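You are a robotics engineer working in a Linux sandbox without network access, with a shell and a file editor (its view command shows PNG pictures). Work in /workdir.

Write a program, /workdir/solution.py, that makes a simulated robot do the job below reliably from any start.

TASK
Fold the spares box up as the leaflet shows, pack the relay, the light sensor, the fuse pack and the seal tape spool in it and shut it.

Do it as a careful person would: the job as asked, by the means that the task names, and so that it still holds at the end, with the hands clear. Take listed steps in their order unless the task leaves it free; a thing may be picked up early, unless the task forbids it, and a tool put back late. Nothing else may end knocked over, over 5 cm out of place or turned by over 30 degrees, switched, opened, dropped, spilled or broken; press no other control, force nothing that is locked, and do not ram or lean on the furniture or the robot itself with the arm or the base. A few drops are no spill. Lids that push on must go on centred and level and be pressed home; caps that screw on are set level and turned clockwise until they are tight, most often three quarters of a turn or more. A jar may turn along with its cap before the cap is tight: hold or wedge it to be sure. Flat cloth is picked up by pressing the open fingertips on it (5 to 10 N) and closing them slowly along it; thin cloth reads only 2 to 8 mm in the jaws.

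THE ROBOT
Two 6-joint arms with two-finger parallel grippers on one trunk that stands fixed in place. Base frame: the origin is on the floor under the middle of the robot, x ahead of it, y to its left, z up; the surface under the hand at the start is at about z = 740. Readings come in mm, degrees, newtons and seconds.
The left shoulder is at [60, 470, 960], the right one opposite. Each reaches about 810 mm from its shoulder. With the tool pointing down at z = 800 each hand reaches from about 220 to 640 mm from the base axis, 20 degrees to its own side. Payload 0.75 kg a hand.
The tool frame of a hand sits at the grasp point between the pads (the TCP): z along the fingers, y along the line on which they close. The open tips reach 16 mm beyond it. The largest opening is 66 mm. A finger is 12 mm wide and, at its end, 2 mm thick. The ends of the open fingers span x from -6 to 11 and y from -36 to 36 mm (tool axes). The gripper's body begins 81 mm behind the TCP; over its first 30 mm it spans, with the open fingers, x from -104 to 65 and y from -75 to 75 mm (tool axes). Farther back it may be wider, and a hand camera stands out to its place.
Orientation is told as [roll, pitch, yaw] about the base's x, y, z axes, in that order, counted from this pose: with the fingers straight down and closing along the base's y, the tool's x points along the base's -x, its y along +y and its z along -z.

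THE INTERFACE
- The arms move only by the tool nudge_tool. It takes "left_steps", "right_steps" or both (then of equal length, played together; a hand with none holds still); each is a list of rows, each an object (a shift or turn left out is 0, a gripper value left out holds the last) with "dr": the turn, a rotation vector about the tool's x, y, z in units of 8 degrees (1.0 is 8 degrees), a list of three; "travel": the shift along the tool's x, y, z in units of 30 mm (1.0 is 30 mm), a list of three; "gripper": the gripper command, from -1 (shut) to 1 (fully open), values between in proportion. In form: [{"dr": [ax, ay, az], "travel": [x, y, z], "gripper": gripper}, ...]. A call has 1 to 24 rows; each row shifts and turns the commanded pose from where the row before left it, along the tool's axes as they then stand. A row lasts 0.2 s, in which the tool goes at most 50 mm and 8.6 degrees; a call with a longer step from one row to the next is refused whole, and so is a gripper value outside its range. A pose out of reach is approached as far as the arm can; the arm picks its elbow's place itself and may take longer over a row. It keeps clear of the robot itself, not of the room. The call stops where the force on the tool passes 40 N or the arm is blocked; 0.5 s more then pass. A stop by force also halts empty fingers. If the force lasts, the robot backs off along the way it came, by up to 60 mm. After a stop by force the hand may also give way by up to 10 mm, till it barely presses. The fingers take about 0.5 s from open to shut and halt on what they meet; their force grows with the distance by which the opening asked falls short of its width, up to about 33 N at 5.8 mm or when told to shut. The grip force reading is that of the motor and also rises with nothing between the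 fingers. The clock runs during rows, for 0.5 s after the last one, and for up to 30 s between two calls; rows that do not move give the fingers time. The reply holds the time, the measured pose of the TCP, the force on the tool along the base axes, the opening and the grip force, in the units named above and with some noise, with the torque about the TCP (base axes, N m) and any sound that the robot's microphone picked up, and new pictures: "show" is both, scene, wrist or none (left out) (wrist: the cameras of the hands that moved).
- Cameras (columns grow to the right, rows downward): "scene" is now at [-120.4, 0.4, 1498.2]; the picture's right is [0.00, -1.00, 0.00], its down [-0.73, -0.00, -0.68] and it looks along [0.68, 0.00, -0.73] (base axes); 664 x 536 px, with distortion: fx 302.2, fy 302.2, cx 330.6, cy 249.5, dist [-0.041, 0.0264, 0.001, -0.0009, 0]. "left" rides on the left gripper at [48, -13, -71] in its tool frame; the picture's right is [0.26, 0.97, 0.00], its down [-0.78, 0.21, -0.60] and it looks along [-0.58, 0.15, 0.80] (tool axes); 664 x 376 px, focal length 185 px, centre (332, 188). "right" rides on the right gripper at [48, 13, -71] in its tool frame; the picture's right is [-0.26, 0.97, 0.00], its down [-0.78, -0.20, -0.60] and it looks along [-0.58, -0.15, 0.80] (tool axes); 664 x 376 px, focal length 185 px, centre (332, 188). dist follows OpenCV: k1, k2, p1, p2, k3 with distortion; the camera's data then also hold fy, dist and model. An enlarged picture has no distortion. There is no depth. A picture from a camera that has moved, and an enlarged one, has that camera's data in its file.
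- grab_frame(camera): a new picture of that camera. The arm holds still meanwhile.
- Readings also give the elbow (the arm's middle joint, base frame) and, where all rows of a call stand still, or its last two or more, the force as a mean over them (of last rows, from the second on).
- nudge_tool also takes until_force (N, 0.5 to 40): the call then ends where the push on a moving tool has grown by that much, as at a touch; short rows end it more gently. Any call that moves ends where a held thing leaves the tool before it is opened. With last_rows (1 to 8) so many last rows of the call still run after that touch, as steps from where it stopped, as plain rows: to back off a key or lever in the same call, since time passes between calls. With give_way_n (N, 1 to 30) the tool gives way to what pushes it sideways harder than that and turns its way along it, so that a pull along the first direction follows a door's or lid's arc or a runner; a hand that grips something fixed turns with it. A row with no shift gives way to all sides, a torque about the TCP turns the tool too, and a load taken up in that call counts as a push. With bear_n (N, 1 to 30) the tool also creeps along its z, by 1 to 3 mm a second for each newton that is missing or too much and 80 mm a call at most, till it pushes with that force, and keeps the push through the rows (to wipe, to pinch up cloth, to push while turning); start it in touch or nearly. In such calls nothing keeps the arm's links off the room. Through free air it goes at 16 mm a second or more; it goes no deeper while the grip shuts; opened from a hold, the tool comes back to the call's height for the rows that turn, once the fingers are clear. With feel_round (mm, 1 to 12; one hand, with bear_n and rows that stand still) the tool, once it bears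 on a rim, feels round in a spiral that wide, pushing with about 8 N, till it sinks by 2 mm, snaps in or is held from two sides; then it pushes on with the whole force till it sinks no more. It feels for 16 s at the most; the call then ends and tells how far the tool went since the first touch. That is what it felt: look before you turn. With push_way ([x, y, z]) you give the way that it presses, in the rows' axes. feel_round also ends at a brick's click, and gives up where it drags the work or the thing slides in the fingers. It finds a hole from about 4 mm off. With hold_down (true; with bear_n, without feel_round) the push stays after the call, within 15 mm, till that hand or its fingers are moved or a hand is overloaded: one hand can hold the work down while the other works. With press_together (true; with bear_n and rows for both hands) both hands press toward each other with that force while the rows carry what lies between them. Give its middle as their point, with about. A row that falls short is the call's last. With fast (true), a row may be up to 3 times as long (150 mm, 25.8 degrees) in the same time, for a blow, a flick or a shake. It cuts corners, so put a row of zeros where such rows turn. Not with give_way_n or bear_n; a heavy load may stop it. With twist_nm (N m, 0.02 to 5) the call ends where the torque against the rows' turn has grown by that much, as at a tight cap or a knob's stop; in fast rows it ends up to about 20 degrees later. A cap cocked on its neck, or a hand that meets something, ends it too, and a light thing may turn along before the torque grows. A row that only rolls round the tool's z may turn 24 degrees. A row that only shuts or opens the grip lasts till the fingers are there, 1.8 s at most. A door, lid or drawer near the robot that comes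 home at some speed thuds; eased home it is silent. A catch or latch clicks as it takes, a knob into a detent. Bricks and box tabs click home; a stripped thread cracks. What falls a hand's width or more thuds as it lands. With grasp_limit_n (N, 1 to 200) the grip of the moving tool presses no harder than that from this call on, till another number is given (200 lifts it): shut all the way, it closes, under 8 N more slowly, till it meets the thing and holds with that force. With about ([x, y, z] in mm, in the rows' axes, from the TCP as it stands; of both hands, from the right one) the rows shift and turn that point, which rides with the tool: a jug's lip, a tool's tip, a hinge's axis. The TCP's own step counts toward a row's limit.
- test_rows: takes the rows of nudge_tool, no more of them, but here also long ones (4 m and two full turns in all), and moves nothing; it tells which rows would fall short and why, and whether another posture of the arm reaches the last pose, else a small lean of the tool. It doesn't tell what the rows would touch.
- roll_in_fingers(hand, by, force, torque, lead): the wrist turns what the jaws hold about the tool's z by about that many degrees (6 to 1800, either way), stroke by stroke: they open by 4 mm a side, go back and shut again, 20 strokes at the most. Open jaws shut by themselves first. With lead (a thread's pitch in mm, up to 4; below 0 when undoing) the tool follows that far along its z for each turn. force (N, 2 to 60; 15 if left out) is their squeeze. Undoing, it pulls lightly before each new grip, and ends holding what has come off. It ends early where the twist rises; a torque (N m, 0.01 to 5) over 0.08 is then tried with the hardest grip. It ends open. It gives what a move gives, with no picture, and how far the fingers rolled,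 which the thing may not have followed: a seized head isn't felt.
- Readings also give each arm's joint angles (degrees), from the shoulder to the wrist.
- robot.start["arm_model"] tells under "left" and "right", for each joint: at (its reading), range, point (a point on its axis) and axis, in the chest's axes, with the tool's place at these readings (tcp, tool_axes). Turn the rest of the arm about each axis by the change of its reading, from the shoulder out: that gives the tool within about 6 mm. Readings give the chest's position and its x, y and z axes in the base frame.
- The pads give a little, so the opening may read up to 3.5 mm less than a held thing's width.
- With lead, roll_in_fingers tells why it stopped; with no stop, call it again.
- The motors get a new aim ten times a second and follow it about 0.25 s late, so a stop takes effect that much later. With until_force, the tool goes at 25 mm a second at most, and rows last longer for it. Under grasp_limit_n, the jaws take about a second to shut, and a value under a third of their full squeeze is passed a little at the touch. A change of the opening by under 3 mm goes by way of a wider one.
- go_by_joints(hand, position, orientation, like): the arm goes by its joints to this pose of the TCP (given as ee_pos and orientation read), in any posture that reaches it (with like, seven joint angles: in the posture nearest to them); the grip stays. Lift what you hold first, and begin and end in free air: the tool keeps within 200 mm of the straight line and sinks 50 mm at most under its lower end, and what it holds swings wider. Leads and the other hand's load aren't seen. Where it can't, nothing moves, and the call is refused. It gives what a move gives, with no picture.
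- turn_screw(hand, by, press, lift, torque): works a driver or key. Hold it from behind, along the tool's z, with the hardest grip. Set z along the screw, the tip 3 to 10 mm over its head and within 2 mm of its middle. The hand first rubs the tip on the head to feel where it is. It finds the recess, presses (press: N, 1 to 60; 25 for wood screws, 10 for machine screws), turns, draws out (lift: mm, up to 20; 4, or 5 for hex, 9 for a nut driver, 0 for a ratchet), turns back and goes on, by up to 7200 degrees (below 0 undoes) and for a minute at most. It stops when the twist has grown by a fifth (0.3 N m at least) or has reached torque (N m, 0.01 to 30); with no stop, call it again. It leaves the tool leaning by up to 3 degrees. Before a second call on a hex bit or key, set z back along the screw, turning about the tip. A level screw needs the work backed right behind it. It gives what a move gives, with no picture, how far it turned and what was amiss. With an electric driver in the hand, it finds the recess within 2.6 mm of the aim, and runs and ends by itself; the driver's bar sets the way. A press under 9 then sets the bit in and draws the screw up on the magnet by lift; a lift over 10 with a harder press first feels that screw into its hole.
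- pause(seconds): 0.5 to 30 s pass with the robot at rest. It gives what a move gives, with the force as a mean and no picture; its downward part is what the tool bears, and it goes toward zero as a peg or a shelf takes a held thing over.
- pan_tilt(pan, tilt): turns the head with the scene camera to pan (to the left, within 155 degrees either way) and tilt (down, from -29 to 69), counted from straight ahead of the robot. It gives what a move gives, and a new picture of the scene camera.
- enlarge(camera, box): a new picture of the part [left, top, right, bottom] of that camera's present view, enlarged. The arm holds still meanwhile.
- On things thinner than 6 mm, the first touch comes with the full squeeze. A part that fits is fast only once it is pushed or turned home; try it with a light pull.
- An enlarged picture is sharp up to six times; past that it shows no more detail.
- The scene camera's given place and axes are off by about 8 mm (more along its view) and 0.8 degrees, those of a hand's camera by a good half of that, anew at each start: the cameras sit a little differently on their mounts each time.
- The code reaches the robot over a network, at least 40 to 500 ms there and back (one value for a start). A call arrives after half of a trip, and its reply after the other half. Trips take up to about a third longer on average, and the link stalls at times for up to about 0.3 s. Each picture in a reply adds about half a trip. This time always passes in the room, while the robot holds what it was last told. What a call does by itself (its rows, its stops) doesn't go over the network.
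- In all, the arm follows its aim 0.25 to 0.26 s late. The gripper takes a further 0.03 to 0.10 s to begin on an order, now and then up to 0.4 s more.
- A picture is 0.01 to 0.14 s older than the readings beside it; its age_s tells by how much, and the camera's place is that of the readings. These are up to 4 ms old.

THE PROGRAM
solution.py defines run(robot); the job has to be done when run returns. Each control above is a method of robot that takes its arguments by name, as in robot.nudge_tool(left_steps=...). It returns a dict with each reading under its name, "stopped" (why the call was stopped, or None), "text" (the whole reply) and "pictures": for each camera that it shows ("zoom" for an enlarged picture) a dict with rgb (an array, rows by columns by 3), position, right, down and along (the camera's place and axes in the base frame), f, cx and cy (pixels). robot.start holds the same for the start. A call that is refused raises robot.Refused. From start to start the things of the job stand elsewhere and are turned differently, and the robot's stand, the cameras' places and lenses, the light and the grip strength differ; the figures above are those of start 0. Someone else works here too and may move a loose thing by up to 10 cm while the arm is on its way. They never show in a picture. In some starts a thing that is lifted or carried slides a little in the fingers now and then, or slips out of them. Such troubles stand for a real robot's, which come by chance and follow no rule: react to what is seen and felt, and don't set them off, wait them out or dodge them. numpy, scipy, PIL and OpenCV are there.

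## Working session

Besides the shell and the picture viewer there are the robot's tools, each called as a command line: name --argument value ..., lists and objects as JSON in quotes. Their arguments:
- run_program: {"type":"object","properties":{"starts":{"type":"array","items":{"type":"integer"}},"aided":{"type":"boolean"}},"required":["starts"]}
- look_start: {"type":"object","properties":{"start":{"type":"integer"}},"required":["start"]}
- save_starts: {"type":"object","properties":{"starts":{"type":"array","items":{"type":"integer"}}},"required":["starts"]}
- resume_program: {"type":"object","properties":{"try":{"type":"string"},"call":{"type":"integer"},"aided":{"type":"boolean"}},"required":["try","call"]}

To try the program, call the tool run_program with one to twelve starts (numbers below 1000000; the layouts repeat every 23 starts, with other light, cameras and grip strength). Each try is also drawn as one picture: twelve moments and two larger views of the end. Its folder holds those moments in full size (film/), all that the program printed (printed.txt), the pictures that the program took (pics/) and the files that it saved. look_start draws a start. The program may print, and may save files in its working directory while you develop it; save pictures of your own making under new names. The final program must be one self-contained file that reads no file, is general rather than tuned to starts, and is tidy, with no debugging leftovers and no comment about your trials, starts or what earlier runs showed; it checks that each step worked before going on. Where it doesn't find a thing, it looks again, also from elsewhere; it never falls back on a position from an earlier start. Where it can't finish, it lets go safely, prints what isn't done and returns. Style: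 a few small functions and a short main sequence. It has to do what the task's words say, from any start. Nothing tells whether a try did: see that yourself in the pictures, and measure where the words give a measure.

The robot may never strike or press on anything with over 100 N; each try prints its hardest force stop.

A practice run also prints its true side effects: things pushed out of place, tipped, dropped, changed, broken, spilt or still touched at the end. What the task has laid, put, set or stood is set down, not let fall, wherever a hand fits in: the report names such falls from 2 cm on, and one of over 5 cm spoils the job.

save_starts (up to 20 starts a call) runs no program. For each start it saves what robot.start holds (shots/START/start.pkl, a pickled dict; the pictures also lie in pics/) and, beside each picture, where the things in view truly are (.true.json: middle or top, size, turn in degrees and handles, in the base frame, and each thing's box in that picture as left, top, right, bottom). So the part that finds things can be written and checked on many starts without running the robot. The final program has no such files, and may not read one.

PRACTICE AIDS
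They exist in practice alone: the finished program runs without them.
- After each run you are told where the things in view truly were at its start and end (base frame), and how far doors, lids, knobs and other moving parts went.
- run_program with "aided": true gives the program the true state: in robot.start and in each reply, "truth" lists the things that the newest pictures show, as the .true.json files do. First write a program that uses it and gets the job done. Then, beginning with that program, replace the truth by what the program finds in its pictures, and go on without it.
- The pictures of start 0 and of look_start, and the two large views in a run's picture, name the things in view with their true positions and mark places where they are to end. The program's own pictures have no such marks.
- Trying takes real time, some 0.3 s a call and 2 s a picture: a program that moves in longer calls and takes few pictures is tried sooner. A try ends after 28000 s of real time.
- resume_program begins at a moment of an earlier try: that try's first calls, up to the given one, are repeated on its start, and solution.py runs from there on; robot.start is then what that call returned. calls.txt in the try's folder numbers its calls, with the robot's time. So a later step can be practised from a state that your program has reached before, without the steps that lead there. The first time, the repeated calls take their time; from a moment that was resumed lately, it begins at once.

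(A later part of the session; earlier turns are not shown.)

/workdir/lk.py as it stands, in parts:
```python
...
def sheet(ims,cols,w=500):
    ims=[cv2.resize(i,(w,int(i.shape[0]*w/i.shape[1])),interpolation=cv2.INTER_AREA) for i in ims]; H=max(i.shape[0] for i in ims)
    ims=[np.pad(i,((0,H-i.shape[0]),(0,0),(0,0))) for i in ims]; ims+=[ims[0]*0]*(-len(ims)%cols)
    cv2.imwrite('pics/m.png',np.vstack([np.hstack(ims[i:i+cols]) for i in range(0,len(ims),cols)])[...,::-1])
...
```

```bash
cd /workdir && sed -n 1,420p src/c.py
```

```text
class Job(Hands):
    """The hands, together with what the cameras have shown."""

    def __init__(self, robot):
        super().__init__(robot)
        self.wide = View(robot.start["pictures"]["scene"])
        self.camera = self.box = self.table_edge = self.station = None

    @property
    def front(self):
        """The arm on the side of the front wall."""
        return self.arms[int(self.box.place[2] > 0)]

    @property
    def back(self):
        return self.other(self.front)

    def inward(self, arm):
        """The sign of v in which an arm reaches across the box."""
        return 1 if arm is self.front else -1

    def scene(self, points):
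        """An enlarged view of the scene camera that takes in some points."""
        pixels = self.wide.pixels(np.array(points, float))
        size = np.tile(self.wide.card.shape[::-1], 2)
        box = np.clip(np.r_[pixels.min(0), pixels.max(0)], 0, size - 1)
        return View(self.robot.enlarge(camera="scene", box=[int(b) for b in box])["pictures"]["zoom"], self.camera)

    def overview(self):
        return self.scene([(x, y, TABLE) for x in (170, 780) for y in (-520, 520)])

    def close_up(self):
        ends = [matrix @ PANELS[name][1].mean(0) + shift for name, (matrix, shift) in self.box.panels().items()]
        return self.scene([end + vec(x, y, 0) for end in ends for x in (-85, 85) for y in (-85, 85)])

    def wrist(self, arm):
        """A view of a hand's camera, with the joint readings and the camera's place on the tool."""
        self.call("pause", seconds=.5)
        view, q = View(self.robot.grab_frame(camera=arm.name)["pictures"][arm.name]), arm.read(self.reply)
        tip, axes = arm.chain(q)[2:]
        mount = axes.T @ (view.position - tip), axes.T @ view.axes
        view.position, view.axes = arm.camera(q, mount)
        return view, q, mount

    def search(self):
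        """Find the box anywhere on the table."""
        view = self.overview()
        guesses = ([Box((430, 0, way + d)) for way in (-90, 90) for d in (-30, 0, 30)] if self.box is None else
                   [Box(self.box.place + (0, y, 0), self.box.angles) for y in (-90, 0, 90)])
        self.box = max((view.fit_place(box, 40) for box in guesses), key=view.match)
        return view

    def look(self, *folds):
        """Measure the box and some of its folds; returns how far it lies from where it was thought."""
        before = self.box
        for _ in range(3):
            view, guess = self.close_up(), self.box
            self.box = view.fit_box(guess, [[names] if isinstance(names, str) else names for names in folds])
            if view.agreement(self.box) < .85:
                self.search()
            elif self.box.distance(guess) < 30:
                return self.box.distance(before)
        raise Trouble("the box is not where it can be made out")

    def approach(self, arm, path, height=70):
        """Hover over the first pose of path(), and follow the box if it has moved meanwhile."""
        for _ in range(3):
            self.hover(arm, *path(), height=height)
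            if self.look() < 10:
                return
        raise Trouble("the box does not lie still")


def attempt(job, what, act, done, tries=5, placed=True):
    """Do a step, with the box at its station, till a look shows that it is done."""
    for _ in range(tries):
        if placed and job.station:
            slide(job)
        try:
            act()
            job.park()
        except Trouble as why:
            print(f"{what}: {why}")
            job.recover()
        try:
            if done():
                return
            print(f"{what}: not yet")
        except Trouble as why:
            print(f"{what}: {why}")
    raise Unfinished(what)


# ---------------------------------------------------------------- calibration

# Bearing, tilt and roll of the hand, and how far it stands back from and above the blank's middle.
SURVEY = ((50, 10, 0, 90, 190), (10, 25, 0, 90, 150), (95, 25, 0, 100, 130), (60, 25, -90, 20, 140),
          (100, 40, -60, 90, 110), (50, 25, 70, 60, 150), (20, 35, 110, 60, 110), (50, 40, 150, 110, 110),
          (60, 30, 0, 130, 90))


def survey(job, arm):
    """Views of the flat blank from many postures of one arm."""
    for towards, tilt, roll, back, height in SURVEY:
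        axes = leaning(tilt, -arm.side * towards) @ turn(UP, -arm.side * roll)
        sight = axes @ vec(-.15, arm.side * .1, 1)
        tip = job.box.point(0, 50, height) - turn(UP, bearing(sight)) @ U * back
        for share in np.arange(0, .5, .03):
            pose = Pose(tip + (arm.shoulder - tip) * (share, share, 0), axes, ZERO, 66)
            room, q = arm.plan([pose])
            if room > 8 and q[2] > 30 and q[4] > 0:
                job.travel(arm, pose)
                yield (arm, *job.wrist(arm))
                break
    job.park()


def fit_arms(job, shots):
    """Fit the arms' errors, and the blank's place, to the views of the blank."""
    seen = []
    for arm, view, q, mount in shots:
        view.position, view.axes = arm.camera(q, mount)
        view.aim(job.box)
        fit = view.fit_blank(job.box)
        if fit:
            seen.append((arm, q, mount, fit[0], np.linalg.cholesky(np.linalg.inv(.3 * (fit[1] + np.eye(6)))).T))
    if min(sum(shot[0] is arm for shot in seen) for arm in job.arms) < 4:
        raise Trouble("the hands' cameras do not make out the blank")
    spread = np.tile(vec(1, 1, 1, 3, 2, 3, 4, 4, 4, .4, .4, .4, 2, 2, 2), 2)

    def with_blank(x, position, axes):
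        return job.box.origin + vec(x[30], x[31], 0) + turn(UP, x[32]) @ (position - job.box.origin), turn(UP, x[32]) @ axes

    def misses(x):
        found = [x[:30] / spread]
        for arm, q, mount, camera, weights in seen:
            position, axes = with_blank(x, *camera)
            model_position, model_axes = arm.camera(q, mount, x[:15] if arm.side > 0 else x[15:30])
            found.append(weights @ np.r_[axes.T @ (model_position - position),
                                         np.radians(turn_vector(axes.T @ model_axes)) * 300])
        return np.concatenate(found)

    x = least_squares(misses, np.zeros(33), loss="soft_l1").x
    job.arms[0].errors, job.arms[1].errors = x[:15], x[15:30]
    job.camera = with_blank(x, *job.camera)
    job.box = Box(job.box.place + x[30:])


def calibrate(job):
    """Use the flat blank as a target to bring the scene camera and both arms into one frame."""
    def act():
        job.park()
        job.search()
        job.look()
        fit = job.close_up().fit_blank(job.box)
        if fit is None:
            raise Trouble("the scene camera does not make out the blank")
        job.camera = fit[0]
        shots = [shot for arm in job.arms for shot in survey(job, arm)]
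        if job.look() > 3:
            raise Trouble("the blank has been moved")
        for _ in range(2):
            fit_arms(job, shots)
        job.table_edge = job.overview().table_edge()

    attempt(job, "finding the blank", act, lambda: job.table_edge is not None)


# ---------------------------------------------------------------- holding and sliding the box

def holding_pose(job, arm, u, v, tilt, swing, w=3, force=0):
    return job.box.pose((u, v, w), slant(tilt, (90 + swing) * job.inward(arm)), push=DOWN * force)


def holding_swing(job, arm, spot):
    """The room left in the joints by the best swing of a holding hand, and that swing."""
    poses = {swing: holding_pose(job, arm, *spot, swing) for swing in (0, -20, 20, -40, 40)}
    return max(((min(arm.plan([raised(pose, 70), pose])[0], 8), swing) for swing, pose in poses.items()), key=lambda way: way[0])


def hold(job, arm, *spot, force=26):
    """Press the box down on the table with the shut fingertips at u, v and some tilt."""
    pose = partial(holding_pose, job, arm, *spot, holding_swing(job, arm, spot)[1])
    job.approach(arm, lambda: [pose()])
    job.go(arm, pose(w=12), step=20)
    job.go(arm, pose(w=4), pose(force=.6 * force), step=5)
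    job.press(arm, force)
    if job.look() > 12:
        raise Trouble("the box has moved under the hand")


def side_grip(job, arm, sign, v, tilt, box=None, w=26, gap=0, force=0):
    """The pose in which the jaws straddle a standing side."""
    return (box or job.box).pose((86.6 * sign, v, w), slant(tilt, 90 * job.inward(arm)), push=DOWN * force, gap=gap, edge=5)


def rim_grip(job, tilt=50, box=None, w=31, gap=0, force=0, back=0):
    """The pose in which the jaws straddle the front wall from the robot's side, clear of the lid's way."""
    z = slant(tilt, 180)
    return (box or job.box).pose(vec(48, -68.2, w) - z * back, z, push=DOWN * force, gap=gap, edge=5)


def take_wall(job, arm, grip, gap=44):
    job.approach(arm, lambda: [grip(gap=gap)], height=60)
    job.go(arm, grip(gap=gap))
    if job.grip(arm, 0) < .5:
        raise Trouble("the jaws have missed the wall")


def slide(job):
    """Take the box by a standing wall and slide it to its station, square to the robot."""
    x, y, leeway = job.station

    def goal():
        return Box((x, y, 90 * np.sign(job.box.place[2])), job.box.angles)

    def act():
        if job.box.angles["inner wall"] > 80:
            grips = [(job.front, partial(rim_grip, job, tilt), 31) for tilt in (35, 42, 50)]
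        else:
            grips = [(arm, partial(side_grip, job, arm, sign, -25 * job.inward(arm), tilt), 26)
                     for tilt, arm, (end, sign) in product((25, 38), job.arms, ENDS) if job.box.angles[end + " side"] > 70]
        arm, grip, w = max(grips, key=lambda g: min(g[0].plan([raised(g[1](), 60), g[1](), g[1](box=goal())])[0], 10))
        take_wall(job, arm, grip)
        #D if RESUME: note(job, 'held', arm, True)
        job.go(arm, grip(w=w + 3), grip(box=goal(), w=w + 3), grip(box=goal(), w=w - 1))
        job.box = goal()
        #D if RESUME: note(job, 'there', arm, True)
        job.grip(arm, 44)
        #D if RESUME: note(job, 'open', arm, True)
        job.lift(arm, 70)
        #D if RESUME: note(job, 'up', arm, True)

    def done():
        job.look()
        return job.box.distance(goal()) < 1.3 * leeway

    if job.box.distance(goal()) > leeway:
        attempt(job, "sliding the box", act, done, placed=False)


# ---------------------------------------------------------------- creasing flat panels

ENDS = ("near", 1), ("far", -1)

# A panel, the arm that folds it, a point on its hinge, the way to its edge and its width; the way
# the fingers lean along the hinge, by how much, and outwards; the angle to which it is overbent,
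# and for how many seconds; and u, v and tilt of the other hand's hold.
Crease = namedtuple("Crease", "panel arm hinge out width along lean splay top wait spot")


def edge_pose(job, fold, angle, lift=0, squeeze=0, away=0, w=0, inset=0, deep=0):
    """The pose in which the inner face of the outer finger meets a panel's edge at some angle."""
    axes, tipped = np.stack([fold.out, fold.along, UP], 1), turn(V, -angle)
    point = (vec(away, 0, 1.5 + w) + tipped @ vec(fold.width - inset, 0, -1.5)
             + deep * vec(-np.sin(np.radians(fold.splay)), 0, -1))
    return job.box.pose(fold.hinge + axes @ point, axes @ turn(V, fold.splay) @ slant(fold.lean, 90), -fold.along,
                        axes @ tipped @ vec(-squeeze, 0, lift), 66, fold.out)


def feel_table(job, fold):
    """Touch the table beside a panel's edge; returns the crease at the height that was felt."""
    arm, edge = fold.arm, partial(edge_pose, job, fold)
    job.go(arm, edge(0, away=6, w=10), step=20)
    job.go(arm, edge(0, away=5, w=2), edge(0, -2, away=5), step=3)
    return fold._replace(hinge=fold.hinge + UP * np.clip(job.tip(arm)[2] - arm.goal.tip[2], -2, 4))


def pry(job, fold):
    """Dig a fingertip in under a flat panel's cut edge and lift it, so that it stays off the table."""
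    arm, edge = fold.arm, partial(edge_pose, job, fold)
    for squeeze, dig in (11, 7), (13, 10), (16, 12):
        job.work(arm, edge(0, -dig, away=4), edge(0, -dig, 3), edge(0, -dig, squeeze), step=2, rest=1)
        #D note(job, f'w{fold.hinge[2]:.1f}', arm)
        job.work(arm, edge(3, 1, squeeze), step=2)
        job.work(arm, *[edge(20 * k, 5 * k, squeeze) for k in (.4, .7, 1)], step=3, rest=2)
        top = 20 + np.clip(np.degrees((arm.goal.tip - job.tip(arm))[2] / fold.width), 0, 5)
        job.work(arm, edge(top, 5, squeeze), rest=3)
        slip = (arm.goal.tip - job.tip(arm)) @ job.box.axes @ fold.out
        #D note(job, 'up', arm)
        job.work(arm, edge(top, 2.5, 2), edge(top, away=8), edge(0, away=5, w=1.5), step=5)
        if slip < 15:
            return
    raise Trouble("the edge does not lift")


def crease(job, fold):
    """Get under a panel and overbend it, so that it springs back to about upright."""
    arm = fold.arm
    hold(job, job.other(arm), *fold.spot)
    job.hover(arm, edge_pose(job, fold, 0, away=5), edge_pose(job, fold, fold.top))
    fold = feel_table(job, fold)
    if job.box.angles[fold.panel] < 15:
        pry(job, fold)
    edge = partial(edge_pose, job, fold)
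    job.work(arm, edge(0, -2, away=4), edge(0, -2, 5, away=-1), edge(12, 3, 7, deep=3), edge(24, 5, 7, deep=4),
             edge(36, 5, 4, deep=6), step=4)
    angles = [a for a in (75, 95, 115, 130, 142, 152) if a < fold.top] + [fold.top] * 2
    job.trace(arm, [edge(55, 4, 2, deep=10)] + [edge(a, 4 + max(0, a - 120) / 9, inset=10) for a in angles], 6, 15)
    job.call("pause", seconds=fold.wait)
    job.work(arm, *[edge(fold.top - d, lift, inset=10) for d, lift in ((15, 4), (40, 2), (60, 0))], edge(fold.top / 2 - 5, away=8))
    job.lift(arm, 70)
    job.lift(job.other(arm))


def room_for(job, fold):
    """Degrees of joint travel, or half millimetres of room on the table, that a crease leaves."""
    start = edge_pose(job, fold, 0, away=5)
    rail = [(start.tip + start.axes @ vec(0, y, -112))[0] for y in (-75, 75)]
    edge = job.box.point(*fold.hinge + fold.out * fold.width)[0]
    return min(fold.arm.plan([raised(start, 80), start, edge_pose(job, fold, fold.top)])[0],
               holding_swing(job, job.other(fold.arm), fold.spot)[0],
               (min(rail) - 215) / 2, (625 - max(rail)) / 2, (edge - job.table_edge) / 2)


def side_creases(job, end, sign):
    """The ways to crease a side, the preferred ones first."""
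    for (u, v, spot), arm in product(((0, 10, -35), (30, 30, -35), (30, 10, -55), (30, 55, -10)),
                                     (job.front, job.back)):
        way = job.inward(arm)
        for lean in (30, 42)[::sign]:
            yield Crease(end + " side", arm, vec(86.6 * sign, spot * way, 0), U * sign, 48, V * way,
                         lean, 9, 160, 8, (u, v * way, 42))


def handiest(job, creases):
    return max(creases, key=lambda fold: min(room_for(job, fold), 8))


def fold_side(job, end, sign):
    """Stand up the near or the far side."""
    def done():
        job.look(end + " side", end + " front ear", end + " back ear")
        return job.box.angles[end + " side"] > 80

    attempt(job, f"folding the {end} side", lambda: crease(job, handiest(job, side_creases(job, end, sign))), done)


def fold_lid_panel(job, fold, least):
    def done():
        job.look(fold.panel)
        return job.box.angles[fold.panel] > least

    attempt(job, "folding the " + fold.panel, partial(crease, job, fold), done)


# ---------------------------------------------------------------- ears and front wall

def fold_ear(job, end, sign, way):
    """Turn in the ear of the near or far side at the front (way 1) or the back (way -1)."""
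    arm, name = (job.front, end + " front ear") if way > 0 else (job.back, end + " back ear")
    mirror = vec(sign, way, 1)

    def pad(angle, force=0, radius=42, away=0):
        hand = turn(UP, -np.clip(angle, 0, 90))
        ear = turn(UP, -angle)
        point = vec(86.6, -68.2, 15) + ear @ vec(1.5 + 6 * abs((hand.T @ ear)[1, 0]) + away, -radius, 0)
        z = turn(V, np.interp(angle, (0, 90, 140), (8, 0, -20))) @ slant(27, 90)
        return job.box.pose(mirror * point, mirror * z, mirror * (hand @ -V), mirror * (ear @ -U * force), 50,
                            mirror * (hand @ U), edge=5)

    def act():
        hold(job, job.other(arm), -32 * sign, *((35, 38) if way > 0 else (-15, 32)), force=20)
        start = pad(-40, radius=38, away=8)
        job.hover(arm, start, pad(45), pad(90), pad(162), height=60)
        job.go(arm, start, step=15)
        job.work(arm, pad(-10, 1), pad(20, 2), pad(50, 2))
        job.trace(arm, [pad(a, 2.5) for a in (80, 105, 130, 150, 162, 162)], 10, 7)
        job.call("pause", seconds=4)
        job.work(arm, pad(140, 1), pad(115), pad(95), pad(90, away=10))
        job.lift(arm, 70)
        job.lift(job.other(arm))

    def done():
        job.look(name, end + " side")
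        return job.box.angles[name] > 78

    attempt(job, "turning in the " + name, act, done)


def under_front(job, angle, lift=0, radius=84, w=0, gap=0, u=0):
    """The pose of the finger under the strip that makes the front wall, raised by some angle."""
    tipped = turn(U, -angle)
    return job.box.pose(vec(u, -71.6, 1.5 + w) + tipped @ vec(0, -radius, -4), slant(np.interp(angle, (0, 90), (35, 25)), 90),
                        U, tipped @ UP * lift, gap, V)


def over_front(job, angle, gap, force):
    """The pose of the finger that rolls the inner wall over the top of the standing front wall."""
    tipped = turn(U, -angle)
    point = (vec(0, -71.6, 49.5) + turn(U, -min(angle * .8, 90)) @ UP * 6.8
             + tipped @ vec(0, -1.5 - 2 * max(0, tipped[2, 2]), 32))
    return job.box.pose(point, slant(np.interp(angle, (30, 90, 120), (25, 5, 0)), 90), U, tipped @ V * force, gap, V, edge=5)


def start_front(job):
    """Lift the box by a side, get a finger under the front strip and bend it up a little."""
    arm, holder = job.front, job.back
    side, under = partial(side_grip, job, holder, 1, -20, 25), partial(under_front, job, u=55)

    def act():
        take_wall(job, holder, side)
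        job.hover(arm, under(0, radius=125, w=12), under(45), height=60)
        job.go(arm, under(0, radius=125, w=12), step=15)
        job.go(holder, side(w=62), step=8)
        job.go(arm, under(0, radius=86, w=12), step=8)
        job.move({arm: [under(18, 1)], holder: [side(force=6)]}, step=5)
        job.move({arm: [under(32, 3), under(45, 3)], holder: [side(force=8)] * 2}, step=6, rest=4)
        job.move({arm: [under(30), under(15), under(0, radius=92, w=8)], holder: [side(force=2)] * 3}, step=10)
        job.go(arm, under(0, radius=125, w=8))
        job.grip(holder, 40)
        job.lift(holder, 70)
        job.lift(arm)

    def done():
        job.look("front wall")
        return job.box.angles["front wall"] > 9

    attempt(job, "raising the front wall", act, done)
```

```bash
cd /workdir && sed -n 420,800p src/c.py; cat src/dev.py
```

```text
def behind_front(job, v, w, tilt, gap):
    """The pose in which the outer finger meets the outside of a half rolled front wall."""
    return job.box.pose((0, v, w), slant(tilt, 90), U, gap=gap, finger=-V)


def astride_front(job, u, v, w, force=0, gap=0):
    return job.box.pose((u, v, w), DOWN, U, DOWN * force, gap)


def latch(job):
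    """Ease one hand's pinch on the rolled wall and press the wall's top home with the other."""
    arm, front, clear = job.back, job.front, raised(job.back.goal, 70)

    def ridge(towards, w, force=0):
        return job.box.pose((58, -66, w), slant(40, towards), turn(UP, towards) @ -V, DOWN * force, edge=5)

    top = max((partial(ridge, towards) for towards in (180, 195, 210, 225)),
              key=lambda top: min(arm.plan([clear, top(75), top(52)])[0], 12))
    job.go(arm, raised(arm.goal, 0), clear, top(75), top(60), step=15)
    job.go(front, front.goal, rest=5, grasp_limit_n=6)
    #D note(job, 'loose%.1f/%.0f' % (job.gap(front), job.reply[front.name + '_finger_force']), front)
    job.go(arm, top(54, 2), top(52, 24), step=5, rest=10)
    #D note(job, 'top', arm)
    job.go(front, front.goal._replace(gap=66), rest=5, grasp_limit_n=200)
    #D note(job, 'open', arm)
    job.lift(front, 60)
    job.go(arm, top(54), top(80), clear, step=20)


def roll_front(job):
    """Raise the front wall, roll it over the ears and press its tabs into their slots."""
    arm, under, over, behind = job.front, partial(under_front, job), partial(over_front, job), partial(behind_front, job)

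    def act():
        hold(job, job.back, 0, 36, 43)
        if job.box.angles["inner wall"] < 25:
            job.hover(arm, under(0, radius=125, w=8), under(85), over(135, 33, 0), height=60)
            job.go(arm, under(0, radius=125, w=8), under(0, radius=92, w=8))
            job.work(arm, under(15, 1), under(30, 2), under(45, 2), step=10)
            job.work(arm, under(65, 2, gap=50), step=6)
            job.trace(arm, [under(85, 2, gap=50), over(25, 50, 3), over(50, 50, 4), over(70, 50, 5), over(90, 50, 6)], 8, 15)
            job.trace(arm, [over(105, 46, 7), over(120, 39, 7), over(135, 33, 5)], 8, 10)
        else:
            job.hover(arm, behind(-125, 28, 35, 66), over(135, 33, 0), height=60)
            job.go(arm, behind(-125, 28, 35, 66), behind(-75, 36, 35, 66), behind(-74, 38, 15, 50), step=8)
            job.trace(arm, [over(120, 39, 4), over(135, 33, 5)], 8, 10)
        #D note(job, 'over', arm)
        job.work(arm, astride_front(job, -25, -62, 14, 3, 33), step=5)
        job.work(arm, astride_front(job, -25, -68.2, 12, 4, 0), step=5, rest=3)
        #D note(job, 'pinch%.0f' % job.gap(arm), arm)
        latch(job)

    def done():
        job.look(("front wall", "wall top", "inner wall"), "front wall")
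        return job.clicks > 0 and job.box.angles["front wall"] > 82

    job.clicks = 0
    attempt(job, "locking the front wall", act, done)
    job.box.angles.update(dict.fromkeys(("front wall", "wall top", "inner wall", "near front ear", "far front ear"), 90.))


# ---------------------------------------------------------------- packing

def locate(job, spare):
    """Where a spare lies; the hands' cameras look for it if the scene camera does not see it."""
    place = job.overview().find(spare)
    for arm in job.arms:
        for x, y in (330, 330), (520, 330), (420, 120):
            if place is None:
                job.travel(arm, Pose(vec(x, y * arm.side, TABLE + 170), leaning(0, -30 * arm.side), ZERO, 66))
                place = job.wrist(arm)[0].find(spare)
                job.park()
    if place is None:
        raise Trouble("it is not to be seen")
    return place


def slot(job, spare):
    """u and v of a spare's place in the box."""
    return spare.slot[0] * job.front.side, spare.slot[1]


def carrying_path(job, arm, spare, place, tilt, towards, skew):
    """The poses from a spare on the table to its place in the box, low but for crossing the wall."""
    axes = turn(turn(UP, towards) @ U, skew) @ leaning(tilt, towards)
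    pick = Pose(vec(*place[:2], TABLE + 8) - axes @ U * 5, axes)
    (u, v), way = slot(job, spare), job.inward(arm)

    def over(v, w):
        return job.box.pose((u, v, w), slant(tilt, 90 * way), edge=5)

    if job.box.spot(place)[1] * way > -140:
        return [pick, raised(pick, 68), over(v, 76), over(v, 10)]
    return [pick, raised(pick, 32), over(-135 * way, 40), over(-125 * way, 76), over(v, 76), over(v, 10)]


def choose_grasp(job, spare, place):
    """The arm, and its tilt, bearing and skew, that leave most room in the joints."""
    def merit(grasp):
        tilt, towards, skew = grasp
        path = carrying_path(job, arm, spare, place, *grasp)
        return (min(arm.plan([raised(path[0], 70)] + path)[0], 10) - abs(skew) / 2 - abs(tilt - 20) / 10
                - max(0, abs(wrap(towards + 90 * arm.side)) - 90) / 30)

    arm = job.arms[int(place[1] < job.box.place[1])]
    bearings = np.arange(0, 120, 30) * -arm.side if spare.width == 50 else (place[2], place[2] + 180)
    return (arm, *max(product((20, 10, 25), bearings, (0, -8, 8, -16, 16)), key=merit))


def way_from_wall(job, place):
    """The shift that gives the jaws room beside a spare that has fallen by a wall of the tray."""
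    spot, half = job.box.spot(place), vec(86.6, 68.2, 0)
    outside = spot - np.clip(spot, -half, half)
    if outside.any():
        return job.box.axes @ outside * max(0, 60 / norm(outside) - 1)
    return job.box.axes @ (np.clip(spot, np.minimum(45 - half, 0), np.maximum(half - 45, 0)) - spot)


def drag(job, place, way):
    """Press the shut fingertips on a spare and draw it along."""
    def path(tilt):
        axes = leaning(tilt, bearing(-way))
        top = Pose(vec(*place[:2], TABLE + 20) - axes @ U * 8, axes, DOWN * 6)
        end = top._replace(tip=top.tip + way, push=top.push + way * 2 / norm(way))
        return [raised(top, 70), raised(top, 12), top, end, raised(end, 70)]

    arm, tilt = max(product(job.arms, (15, 25, 5)), key=lambda pair: min(pair[0].plan(path(pair[1]))[0], 10))
    job.travel(arm, *path(tilt))
    job.go(arm, *path(tilt)[1:], step=8)
    job.park()


def take(job, spare, place):
    """Look at a spare from close by and grip it; returns the arm and the path into the box."""
    gap = min(66, spare.width + 18) if norm(job.box.spot(place)) < 110 else 66
    for _ in range(4):
        arm, tilt, towards, skew = choose_grasp(job, spare, place)
        path = carrying_path(job, arm, spare, place, tilt, towards, skew)
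        job.hover(arm, path[0]._replace(gap=66), *path, height=70)
        before, place = place, job.wrist(arm)[0].find(spare, near=place)
        if place is None:
            raise Trouble("the hand's camera does not see it")
        askew = 0 if spare.width == 50 else wrap(2 * (place[2] - towards)) / 2
        path = carrying_path(job, arm, spare, place, tilt, towards + askew, skew)
        if norm(place[:2] - before[:2]) < 12 and abs(askew) < 20 and arm.plan(path)[0] > 0:
            break
    job.go(arm, raised(path[0], 60)._replace(gap=gap), path[0]._replace(gap=gap))
    if job.grip(arm, 0) < 15:
        raise Trouble("the jaws have missed it")
    return arm, path


def pack(job, spare):
    """Pick up a spare and set it down in its place in the box."""
    tries, laid = count(), False

    def act():
        nonlocal laid
        place, laid = locate(job, spare), False
        way = way_from_wall(job, place)
        if norm(way) > 20:
            drag(job, place, way)
            place = locate(job, spare)
        arm, path = take(job, spare, place)
        arm.loaded = True
        job.go(arm, *path[1:-1], step=15)
        job.go(arm, path[-1], step=8, rest=2)
        job.grip(arm, min(66, job.gap(arm) + 8))
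        arm.loaded, laid = False, True
        job.lift(arm, 80)

    def done():
        failed = next(tries)
        job.look()
        return (laid or failed > 1) and distance_to_slot(job, spare) < 18 + 3 * failed

    attempt(job, "packing the " + spare.name, act, done)


def pack_spares(job):
    """Pack the spares, then put right any that a later one has pushed aside."""
    job.station = *job.station[:2], 25
    for spare in SPARES:
        pack(job, spare)
    for spare in SPARES:
        if distance_to_slot(job, spare) > 30:
            pack(job, spare)


def distance_to_slot(job, spare):
    place = job.scene([job.box.point(u, v) for u in (-150, 120) for v in (-130, 130)]).find(spare)
    return np.inf if place is None else norm(place[:2] - job.box.point(*slot(job, spare))[:2])


# ---------------------------------------------------------------- the lid

def on_lid(point, wall, lid=0):
    """Where a point of the flat lid gets to when the back wall and the lid are turned up."""
    hinge, height = vec(0, 71.6, 1.5), V * 48
    return hinge + turn(U, wall) @ (height + turn(U, lid) @ (point - hinge - height))


def take_rim(job):
    take_wall(job, job.front, partial(rim_grip, job))
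    job.go(job.front, rim_grip(job, force=10))


def start_lid(job):
    """Lift the lid by a wing, so that it stays a little off the table."""
    arm = job.back

    def wing(angle, gap=0):
        return job.box.pose(on_lid(vec(78, 195, 22), angle), turn(U, .9 * angle) @ turn(V, -10) @ slant(35, -90), V, gap=gap, edge=5)

    def act():
        take_rim(job)
        job.hover(arm, wing(0, 44), wing(55), height=60)
        job.go(arm, wing(0, 44))
        job.grip(arm, 0)
        job.go(arm, wing(15), wing(30), wing(45), wing(55), step=10, rest=5)
        job.go(arm, wing(40), wing(30), step=10)
        for hand in arm, job.front:
            job.grip(hand, 44)
            job.lift(hand)

    def done():
        job.look("back wall")
        return job.box.angles["back wall"] > 9

    attempt(job, "raising the back wall", act, done)


def lid_push(box, wall, lid, radius=100, force=0):
    """The pose of the finger behind the lid when the back wall and the lid are turned up."""
    return box.pose(on_lid(vec(0, 119.6 + radius, -1.5), wall, lid), slant(40, -90),
                    push=turn(U, wall + lid) @ UP * force)


def swing_lid(job):
    """Push the lid up and most of the way over while the other hand keeps the box in place."""
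    arm, front = job.back, job.front
    take_rim(job)
    push = partial(lid_push, job.box)
    job.hover(arm, push(7, 0, 195), push(20, 0, 118), push(90, 0), push(90, 90))
    job.go(arm, push(7, 0, 195), push(7, 0, 118), push(20, 0, 118))
    job.go(arm, push(40, 0, 120, 1), push(60, 0, 118, 1), push(80, 0, 110, 1), push(90, 0, force=2))
    job.go(arm, push(90, 15, force=3), *[push(90, lid, force=2) for lid in (30, 45, 57)], step=8)
    #D note(job, 'over', arm, True)
    job.grip(front, 22)
    clear = rim_grip(job, gap=22, back=50)
    job.go(front, clear, clear._replace(tip=clear.tip + job.box.axes @ vec(0, -70, 10)), step=10)
    job.box.angles.update({"back wall": 90., "lid": 55.})


def tuck_flap(job):
    """With one finger against the front wall, push the flap in over it with the other as the lid sinks."""
    arm, front, push = job.back, job.front, partial(lid_push, job.box)

    def tuck(v, w):
        return job.box.pose((0, v, w), slant(62, 90), U, gap=42, finger=DOWN, edge=5)

    job.travel(front, tuck(-150, 90), tuck(-115, 45), tuck(-69, 45), tuck(-69, 25))
    job.look("lid")
    job.move({arm: [push(90, 70, force=2)], front: [tuck(-115, 45)]}, step=8)
    #D note(job, 'ready', arm, True)
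    job.go(front, tuck(-85, 45), tuck(-69, 45), step=5)
    #D note(job, 'in', front, True)
    job.move({arm: [push(88, 81, force=4)], front: [tuck(-69, 25)]}, step=4, rest=2)
    #D note(job, 'down', arm, True); note(job, 'F', front)
    if job.tip(arm)[2] > push(90, 75).tip[2]:
        raise Trouble("the lid does not go down")
    job.move({arm: [push(88, 85, force=4)], front: [tuck(-100, 27)]}, step=5)
    #D note(job, 'out', arm, True)
    job.go(arm, push(90, 90, force=4), push(90, 90, force=8), step=5, rest=10)
    #D note(job, 'shut', arm, True)
    job.go(front, tuck(-140, 100), step=20)
    job.lift(arm, 90)


def look_at_lid(job):
    """Measure the lid, which may be shut or have sprung back; returns whether it is shut."""
    job.call("pause", seconds=12)
    view = job.scene([job.box.point(u, v, w) for u in (-170, 150) for v in (-170, 260) for w in (0, 130)])
    job.box = view.fit_lid(job.box)
    job.look("flap")
    angles = job.box.angles
    return angles["back wall"] + angles["lid"] > 170 and angles["flap"] > 55


def press_shut(job):
    """Press the lid's front edge and the top of the front wall down flat."""
    def top(w, force=0):
        return job.box.pose((0, -65, w), DOWN, -V, DOWN * force, edge=5)

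    job.approach(job.front, lambda: [top(62), top(52)], height=40)
    job.go(job.front, top(62), top(54, 2), top(52, 18), step=6, rest=10)
    #D note(job, 'home', job.front, True)
    job.lift(job.front)


def shut(job):
    def act():
        swing_lid(job)
        tuck_flap(job)

    attempt(job, "shutting the lid", act, partial(look_at_lid, job))
    attempt(job, "pressing the lid home", partial(press_shut, job), partial(look_at_lid, job), placed=False)


# ---------------------------------------------------------------- the job

def folding_y(job):
    """A y for the box at which its front strip, and if possible its lid, are clear of the spares."""
    view, way = job.overview(), job.front.side
    places = [view.find(spare) for spare in SPARES]
    ys = [place[1] * way for place in places if place is not None and abs(place[0] - 405) < 150]
    least, most = [y + 322 for y in ys if y < 0], [y - 232 for y in ys if y > 0]
    return way * np.clip(min([max([15] + least)] + most), -20, 50)


def fold_tray(job):
    y = folding_y(job)
    ways = zip(*(side_creases(job, *end) for end in ENDS))
    near_first = handiest(job, (fold for pair in ways for fold in pair)).panel == "near side"
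    first, second = ENDS if near_first else ENDS[::-1]
    fold_side(job, *first)
    job.station = 405 if near_first else max(430, job.table_edge + 155), y, 15
    fold_side(job, *second)
    job.station = 405, y, 15
    for way in 1, -1:
        for end, sign in ENDS:
            fold_ear(job, end, sign, way)
    start_front(job)
    roll_front(job)


def fold_lid(job):
    y = 150 * job.front.side
    for end, sign in ENDS:
        job.station = max(415, job.table_edge + 143) if end == "near" else 415, y, 20
        fold_lid_panel(job, Crease(end + " wing", job.back, vec(82 * sign, 205, 0), U * sign, 40, -V, 38, 12, 160, 8, (0, 150, 42)), 87)
    fold_lid_panel(job, Crease("flap", job.back, vec(35, 252.7, 0), V, 39, -U, 22, 12, 135, 2, (-25, 150, 45)), 68)
    job.station = 425, 10 * job.front.side, 30
    start_lid(job)


def run(robot):
    job = Job(robot)
    try:
        calibrate(job)
        fold_tray(job)
        pack_spares(job)
        fold_lid(job)
        shut(job)
        print("The box is folded, packed and shut.")
    except (Unfinished, Trouble) as why:
        print(f"Not done: {why}, and the steps after it.")
# ---- dev hooks
import pickle, builtins, base64, time, traceback
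np.set_printoptions(precision=1, suppress=True, linewidth=200)
class Counting:
    def __init__(s, robot, n): s.r=robot; s.n=n; s.start=robot.start; s.Refused=robot.Refused; s.truth=robot.start.get('truth'); s.t=0
    def __getattr__(s, k):
        def f(**a):
            s.n+=1; r=getattr(s.r,k)(**a); s.truth=r.get('truth',s.truth); s.t=r.get('t',s.t)
            if k in('enlarge','grab_frame'): s.pic=next(iter(r['pictures'].values())); s.picn=s.n
            for l in r['text'].split('\n'):
                if l.startswith('heard'): (LOG.append if 'click' in l else print)(f' {l}')
            return r
        return f
def truth(job):
    T={t['name'].replace('spares box ',''):t for t in job.robot.truth or []}; b=T.get('spares box')
    if not b: return None
    near='right' if job.box.place[2]<0 else 'left'; A={}
    for n,t in T.items():
        if 'now' in t:
            n=n.replace('lid wing','wing').replace('lid flap','flap').replace(near,'near').replace('left','far').replace('right','far'); A[n]=t['now']
    return vec(*b['centre'][:2],wrap(b['yaw']+90)),A,b['tilt'],T
def short(n): return ''.join(w[0] for w in n.split()) if ' ' in n else n[:2]
def state(job):
    T=truth(job)
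    if not T: return ''
    old=getattr(job,'old',{}); job.old={**old,**{n:a for n,a in T[1].items() if abs(a-old.get(n,0))>1.5}}
    return ' '.join(f'{short(n)}:{a:.0f}' for n,a in sorted(T[1].items()) if abs(a-old.get(n,0))>1.5)+(f' tilt{T[2]}' if T[2] else '')
_look=Job.look
def look(job,*folds):
    b0=job.box; d=_look(job,*folds); T=truth(job); b=job.box; o=''
    pickle.dump(dict(pic={k:v for k,v in job.robot.pic.items() if k!='rgb'},n=job.robot.picn,camera=job.camera,before=(b0.place,b0.angles),after=(b.place,b.angles),folds=folds,truth=T and T[:3],off=getattr(job,'off',0)),open('looks.pkl','ab'))
    if T and hasattr(job,'off'):
        e=b.place-T[0]-job.off
        if norm(e[:2])>2 or abs(e[2])>1: o+=f' ERR{e}'
        o+=''.join(f' {short(n)}?{b.angles[n]:.0f}/{T[1][n]:.0f}' for f in folds for n in([f] if isinstance(f,str) else f) if n in T[1] and abs(b.angles[n]-T[1][n])>4)
    if d>4: o+=f' moved{d:.0f}'
    if d>35 and hasattr(job,'off'): print('moved',round(d))
    if not T: o+=''.join(f' {short(f)}={b.angles[f]:.0f}' for f in folds if isinstance(f,str))
    LOG.append(o+(' '+state(job) if folds else '')); return d
Job.look=look
LOG=[]
_print=print
def flush():
    o=' '.join(''.join(LOG).split()); LOG.clear()
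    if o: open('log.txt','a').write(o+'\n')
    if o and RESUME: _print(o)
def print(*a):
    LOG.append(' ['+' '.join(map(str,a))+']')
    if not RESUME: _print(ROBOT[0].n,*a)
ROBOT=[0]
def note(job,tag,arm=None,box=False):
    o=f' |{tag}'; T=truth(job)
    if box and T: e=T[0]+getattr(job,'off',0)-job.box.place; o+=" B%d,%d,%d"%(*(job.box.axes.T@vec(*e[:2],0))[:2].round(),round(e[2]))
    if arm: o+=" e%d,%d,%d F%d,%d,%d"%(*(job.box.axes.T@(job.tip(arm)-arm.goal.tip)).round(),*(job.box.axes.T@job.reply[arm.name+'_contact_force']).round())
    LOG.append(o+' '+state(job))
_attempt=attempt
def attempt(job,what,act,done,**k):
    flush(); LOG.append(f'{job.robot.n} {what.replace("the ","")}:')
    if job.box: pickle.dump(dict(n=job.robot.n,what=what,job={k:v for k,v in job.__dict__.items() if k not in('robot','reply','wide','arms','box')},box=(job.box.place,job.box.angles),arms=[{k:tuple(v) if k in('goal','rest') else v for k,v in a.__dict__.items()} for a in job.arms]),open('states.pkl','ab'))
    _attempt(job,what,act,done,**({**k,'tries':TRIES} if TRIES else k))
    if what=='finding the blank':
        T=truth(job); job.off=job.box.place-T[0] if T else 0; LOG.append(f' {job.box.place} off{job.off} edge{job.table_edge}')
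    if STOP and STOP in what: raise Unfinished('dev stop')
def restore(robot,S):
    job=Job.__new__(Job); job.station=(405,15); Hands.__init__(job,robot); robot.n=S['n']; job.__dict__.update(S['job']); job.box=Box(*S['box']); job.wide=View.__new__(View); job.wide.__dict__.update(S['job']['wide_']); job.wide.card=np.zeros((536,664))
    for a,d in zip(job.arms,S['arms']): a.__dict__.update({k:Pose(*v) if k in('goal','rest') else v for k,v in d.items()})
    return job
_init=Job.__init__
def init(job,robot): _init(job,robot); job.wide_={k:getattr(job.wide,k) for k in('position','axes','focal','centre')}
Job.__init__=init
_fit_arms=fit_arms
def fit_arms(job,shots):
    k=[0]; f=View.fit_blank
    def g(v,b): r=f(v,b); k[0]+=r is not None; return r
    View.fit_blank=g
    try: _fit_arms(job,shots)
    finally: View.fit_blank=f; LOG.append(f' {k[0]}/{len(shots)}')
_dts=distance_to_slot
def distance_to_slot(job,sp): d=_dts(job,sp); LOG.append(f' d{d:.0f}'); return d
def spoil(job,spare,u,v,w=76):
    place=locate(job,spare); arm,path=take(job,spare,place); end=path[-2]._replace(tip=path[-2].tip+job.box.axes@(vec(u,v,0)-vec(*slot(job,spare),0)))
    job.go(arm,*path[1:-2],end,step=15); job.go(arm,raised(end,w-76)); job.grip(arm,min(66,job.gap(arm)+10)); job.lift(arm,40); job.park(); job.look(); print('spoilt',spare.name,job.box.spot(locate(job,spare)))
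_drag=drag
def drag(job,place,way): _drag(job,place,way); LOG.append(f' drag{job.box.spot(place)[:2]}by{(way@job.box.axes)[:2]}')
_take=take
def take(job,spare,place): r=_take(job,spare,place); LOG.append(f' take{job.box.spot(r[1][0].tip)[:2]}g{job.gap(r[0]):.0f}'); return r
TRIES=0; STOP=None; RESUME=None
_run=run
def run(robot):
    robot=ROBOT[0]=Counting(robot,0); t=time.time()
    try:
        if RESUME: 
            try: steps(restore(robot,RESUME))
            except (Unfinished,Trouble) as why: print('Not done',why)
        else: _run(robot)
    except Exception: flush(); _print(traceback.format_exc()[-900:])
    flush(); _print(robot.n,'calls',int(robot.t),'s')
```

```bash
cd /workdir && cat pc.py; ls runs/076_start2; cat runs/076_start2/printed.txt; ls runs/076_start2/pics | tail -30; tail -60 runs/076_start2/calls.txt | cut -c1-150
```

```text
from lk import *
def pics(run):
    C=[int(l.split()[0]) for l in open(f'runs/{run}/calls.txt') if l.split()[-1] in('enlarge','grab_frame')]
    F=[f for f in sorted(glob.glob(f'runs/{run}/pics/*.png')) if '/000_' not in f]
    assert len(C)==len(F),(len(C),len(F))
    return dict(zip(C,F))
if __name__=='__main__':
    P=pics(sys.argv[1]); ims=[]
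    for n in eval(sys.argv[2]):
        im=np.array(Image.open(P[n]).convert('RGB')); cv2.putText(im,str(n),(5,25),0,.9,(255,0,0),2); ims.append(im)
    sheet(ims,int(sys.argv[3]),int(sys.argv[4]))
calls.txt
film
film.png
log.txt
looks.pkl
pics
printed.txt
solution.py
states.pkl
take[ 16.3 -294.5]g26 moved7 [spoilt relay [ 18.7 -90.2 0. ]]
294 packing relay: drag[ 18.5 -90.8]by[ -0. -37.4] [packing the relay: the hand's camera does not see it] [packing the relay: not yet] [packing the relay: the hand's camera does not see it] [packing the relay: not yet] [packing the relay: the hand's camera does not see it] dinf [packing the relay: not yet] [packing the relay: the hand's camera does not see it] dinf [packing the relay: not yet] [packing the relay: the hand's camera does not see it] dinf [packing the relay: not yet] [Not done packing the relay]
396 calls 624 s
398_left.json
398_left.png
404_zoom.json
404_zoom.png
405_zoom.json
405_zoom.png
406_zoom.json
406_zoom.png
409_left.json
409_left.png
413_left.json
413_left.png
417_left.json
417_left.png
422_zoom.json
422_zoom.png
423_zoom.json
423_zoom.png
424_zoom.json
424_zoom.png
427_left.json
427_left.png
431_left.json
431_left.png
436_left.json
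436_left.png
441_zoom.json
441_zoom.png
442_zoom.json
442_zoom.png
337 561.5 s grab_frame
338 563.1 s nudge_tool
339 564.2 s nudge_tool
340 565.0 s go_by_joints
341 567.0 s go_by_joints
342 567.1 s enlarge
343 567.8 s enlarge
344 569.4 s go_by_joints
345 570.5 s pause
346 570.6 s grab_frame
347 572.2 s go_by_joints
348 573.6 s go_by_joints
349 574.7 s pause
350 574.8 s grab_frame
351 576.6 s go_by_joints
352 579.4 s go_by_joints
353 580.4 s pause
354 580.5 s grab_frame
355 582.0 s nudge_tool
356 583.2 s nudge_tool
357 583.9 s go_by_joints
358 586.0 s go_by_joints
359 586.0 s enlarge
360 586.8 s enlarge
361 587.0 s enlarge
362 588.6 s go_by_joints
363 589.7 s pause
364 589.8 s grab_frame
365 591.4 s go_by_joints
366 592.9 s go_by_joints
367 594.0 s pause
368 594.0 s grab_frame
369 595.8 s go_by_joints
370 598.7 s go_by_joints
371 599.7 s pause
372 599.8 s grab_frame
373 601.3 s nudge_tool
374 602.5 s nudge_tool
375 603.3 s go_by_joints
376 605.3 s go_by_joints
377 605.4 s enlarge
378 606.2 s enlarge
379 606.4 s enlarge
380 608.2 s go_by_joints
381 609.2 s pause
382 609.3 s grab_frame
383 610.9 s go_by_joints
384 612.4 s go_by_joints
385 613.4 s pause
386 613.5 s grab_frame
387 615.3 s go_by_joints
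388 618.1 s go_by_joints
389 619.2 s pause
390 619.2 s grab_frame
391 620.7 s nudge_tool
392 621.9 s nudge_tool
393 622.7 s go_by_joints
394 624.7 s go_by_joints
395 624.8 s enlarge
396 625.6 s enlarge
```

```bash
cd /workdir && cat lk.py | head -30; ls runs/076_start2/pics/*.png | tr '\n' ' ' | sed 's#runs/076_start2/pics/##g'; sed -n 270,335p runs/076_start2/calls.txt | awk '{printf "%s:%s ",$1,$4}'
```

```text
import sys,glob,pickle
from tv import *
from PIL import Image
def looks(run):
    d=glob.glob(f'runs/{run}' if run[-1]=='/' else f'runs/{run}*')[0]; f=open(d+'/looks.pkl','rb'); L=[]
    while True:
        try: L.append(pickle.load(f))
        except EOFError: break
    pics={}
    for p in glob.glob(d+'/pics/*zoom.json'):
        j=json.load(open(p)); pics.setdefault((round(j['f']),round(j['cx']),round(j['cy']),j['age_s']),p[:-4]+'png')
    for l in L:
        c=l['pic']; l['file']=pics.get((round(c['f']),round(c['cx']),round(c['cy']),c['age_s']))
    return [l for l in L if l['file']]
def view(l):
    c=dict(l['pic'],rgb=np.array(Image.open(l['file']).convert('RGB'))); return View(c,l['camera']),c['rgb']
def sheet(ims,cols,w=500):
    ims=[cv2.resize(i,(w,int(i.shape[0]*w/i.shape[1])),interpolation=cv2.INTER_AREA) for i in ims]; H=max(i.shape[0] for i in ims)
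    ims=[np.pad(i,((0,H-i.shape[0]),(0,0),(0,0))) for i in ims]; ims+=[ims[0]*0]*(-len(ims)%cols)
    cv2.imwrite('pics/m.png',np.vstack([np.hstack(ims[i:i+cols]) for i in range(0,len(ims),cols)])[...,::-1])
if __name__=='__main__':
    L=looks(sys.argv[1]); ims=[]; lo,hi=eval(sys.argv[2])
    for l in L:
        if lo<=l['n']<=hi:
            v,rgb=view(l); b=Box(*l['after']); im=overlay(v,b,rgb); cv2.putText(im,f"{l['n']} {v.agreement(b):.2f}",(5,20),0,.7,(255,0,0),2); ims.append(im)
    sheet(ims,int(sys.argv[3]),int(sys.argv[4]))
313_zoom.png 314_zoom.png 317_left.png 325_zoom.png 326_zoom.png 331_left.png 335_left.png 337_zoom.png 340_left.png 344_left.png 351_zoom.png 355_left.png 359_left.png 363_left.png 368_zoom.png 369_zoom.png 372_left.png 377_left.png 381_left.png 386_zoom.png 387_zoom.png 390_left.png 394_left.png 398_left.png 404_zoom.png 405_zoom.png 406_zoom.png 409_left.png 413_left.png 417_left.png 422_zoom.png 423_zoom.png 424_zoom.png 427_left.png 431_left.png 436_left.png 441_zoom.png 442_zoom.png 270:go_by_joints 271:go_by_joints 272:enlarge 273:enlarge 274:go_by_joints 275:pause 276:grab_frame 277:nudge_tool 278:nudge_tool 279:nudge_tool 280:nudge_tool 281:nudge_tool 282:nudge_tool 283:go_by_joints 284:enlarge 285:enlarge 286:go_by_joints 287:nudge_tool 288:pause 289:grab_frame 290:go_by_joints 291:go_by_joints 292:pause 293:grab_frame 294:go_by_joints 295:enlarge 296:go_by_joints 297:pause 298:grab_frame 299:go_by_joints 300:go_by_joints 301:pause 302:grab_frame 303:go_by_joints 304:go_by_joints 305:nudge_tool 306:nudge_tool 307:go_by_joints 308:enlarge 309:go_by_joints 310:nudge_tool 311:pause 312:grab_frame 313:go_by_joints 314:go_by_joints 315:pause 316:grab_frame 317:go_by_joints 318:go_by_joints 319:pause 320:grab_frame 321:nudge_tool 322:nudge_tool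 323:go_by_joints 324:go_by_joints 325:enlarge 326:enlarge 327:go_by_joints 328:pause 329:grab_frame 330:go_by_joints 331:go_by_joints 332:pause 333:grab_frame 334:go_by_joints 335:go_by_joints 
```

```bash
cd /workdir && python3 - <<'E'
from lk import *
ims=[]
for n in '325_zoom 326_zoom 331_left 335_left 337_zoom 340_left 344_left 351_zoom 355_left 359_left 363_left 369_zoom'.split():
    im=np.array(Image.open(f'runs/076_start2/pics/{n}.png').convert('RGB')); cv2.putText(im,n,(5,25),0,.9,(255,0,0),2); ims.append(im)
sheet(ims,3,620)
E
```

```text
(no output)
```

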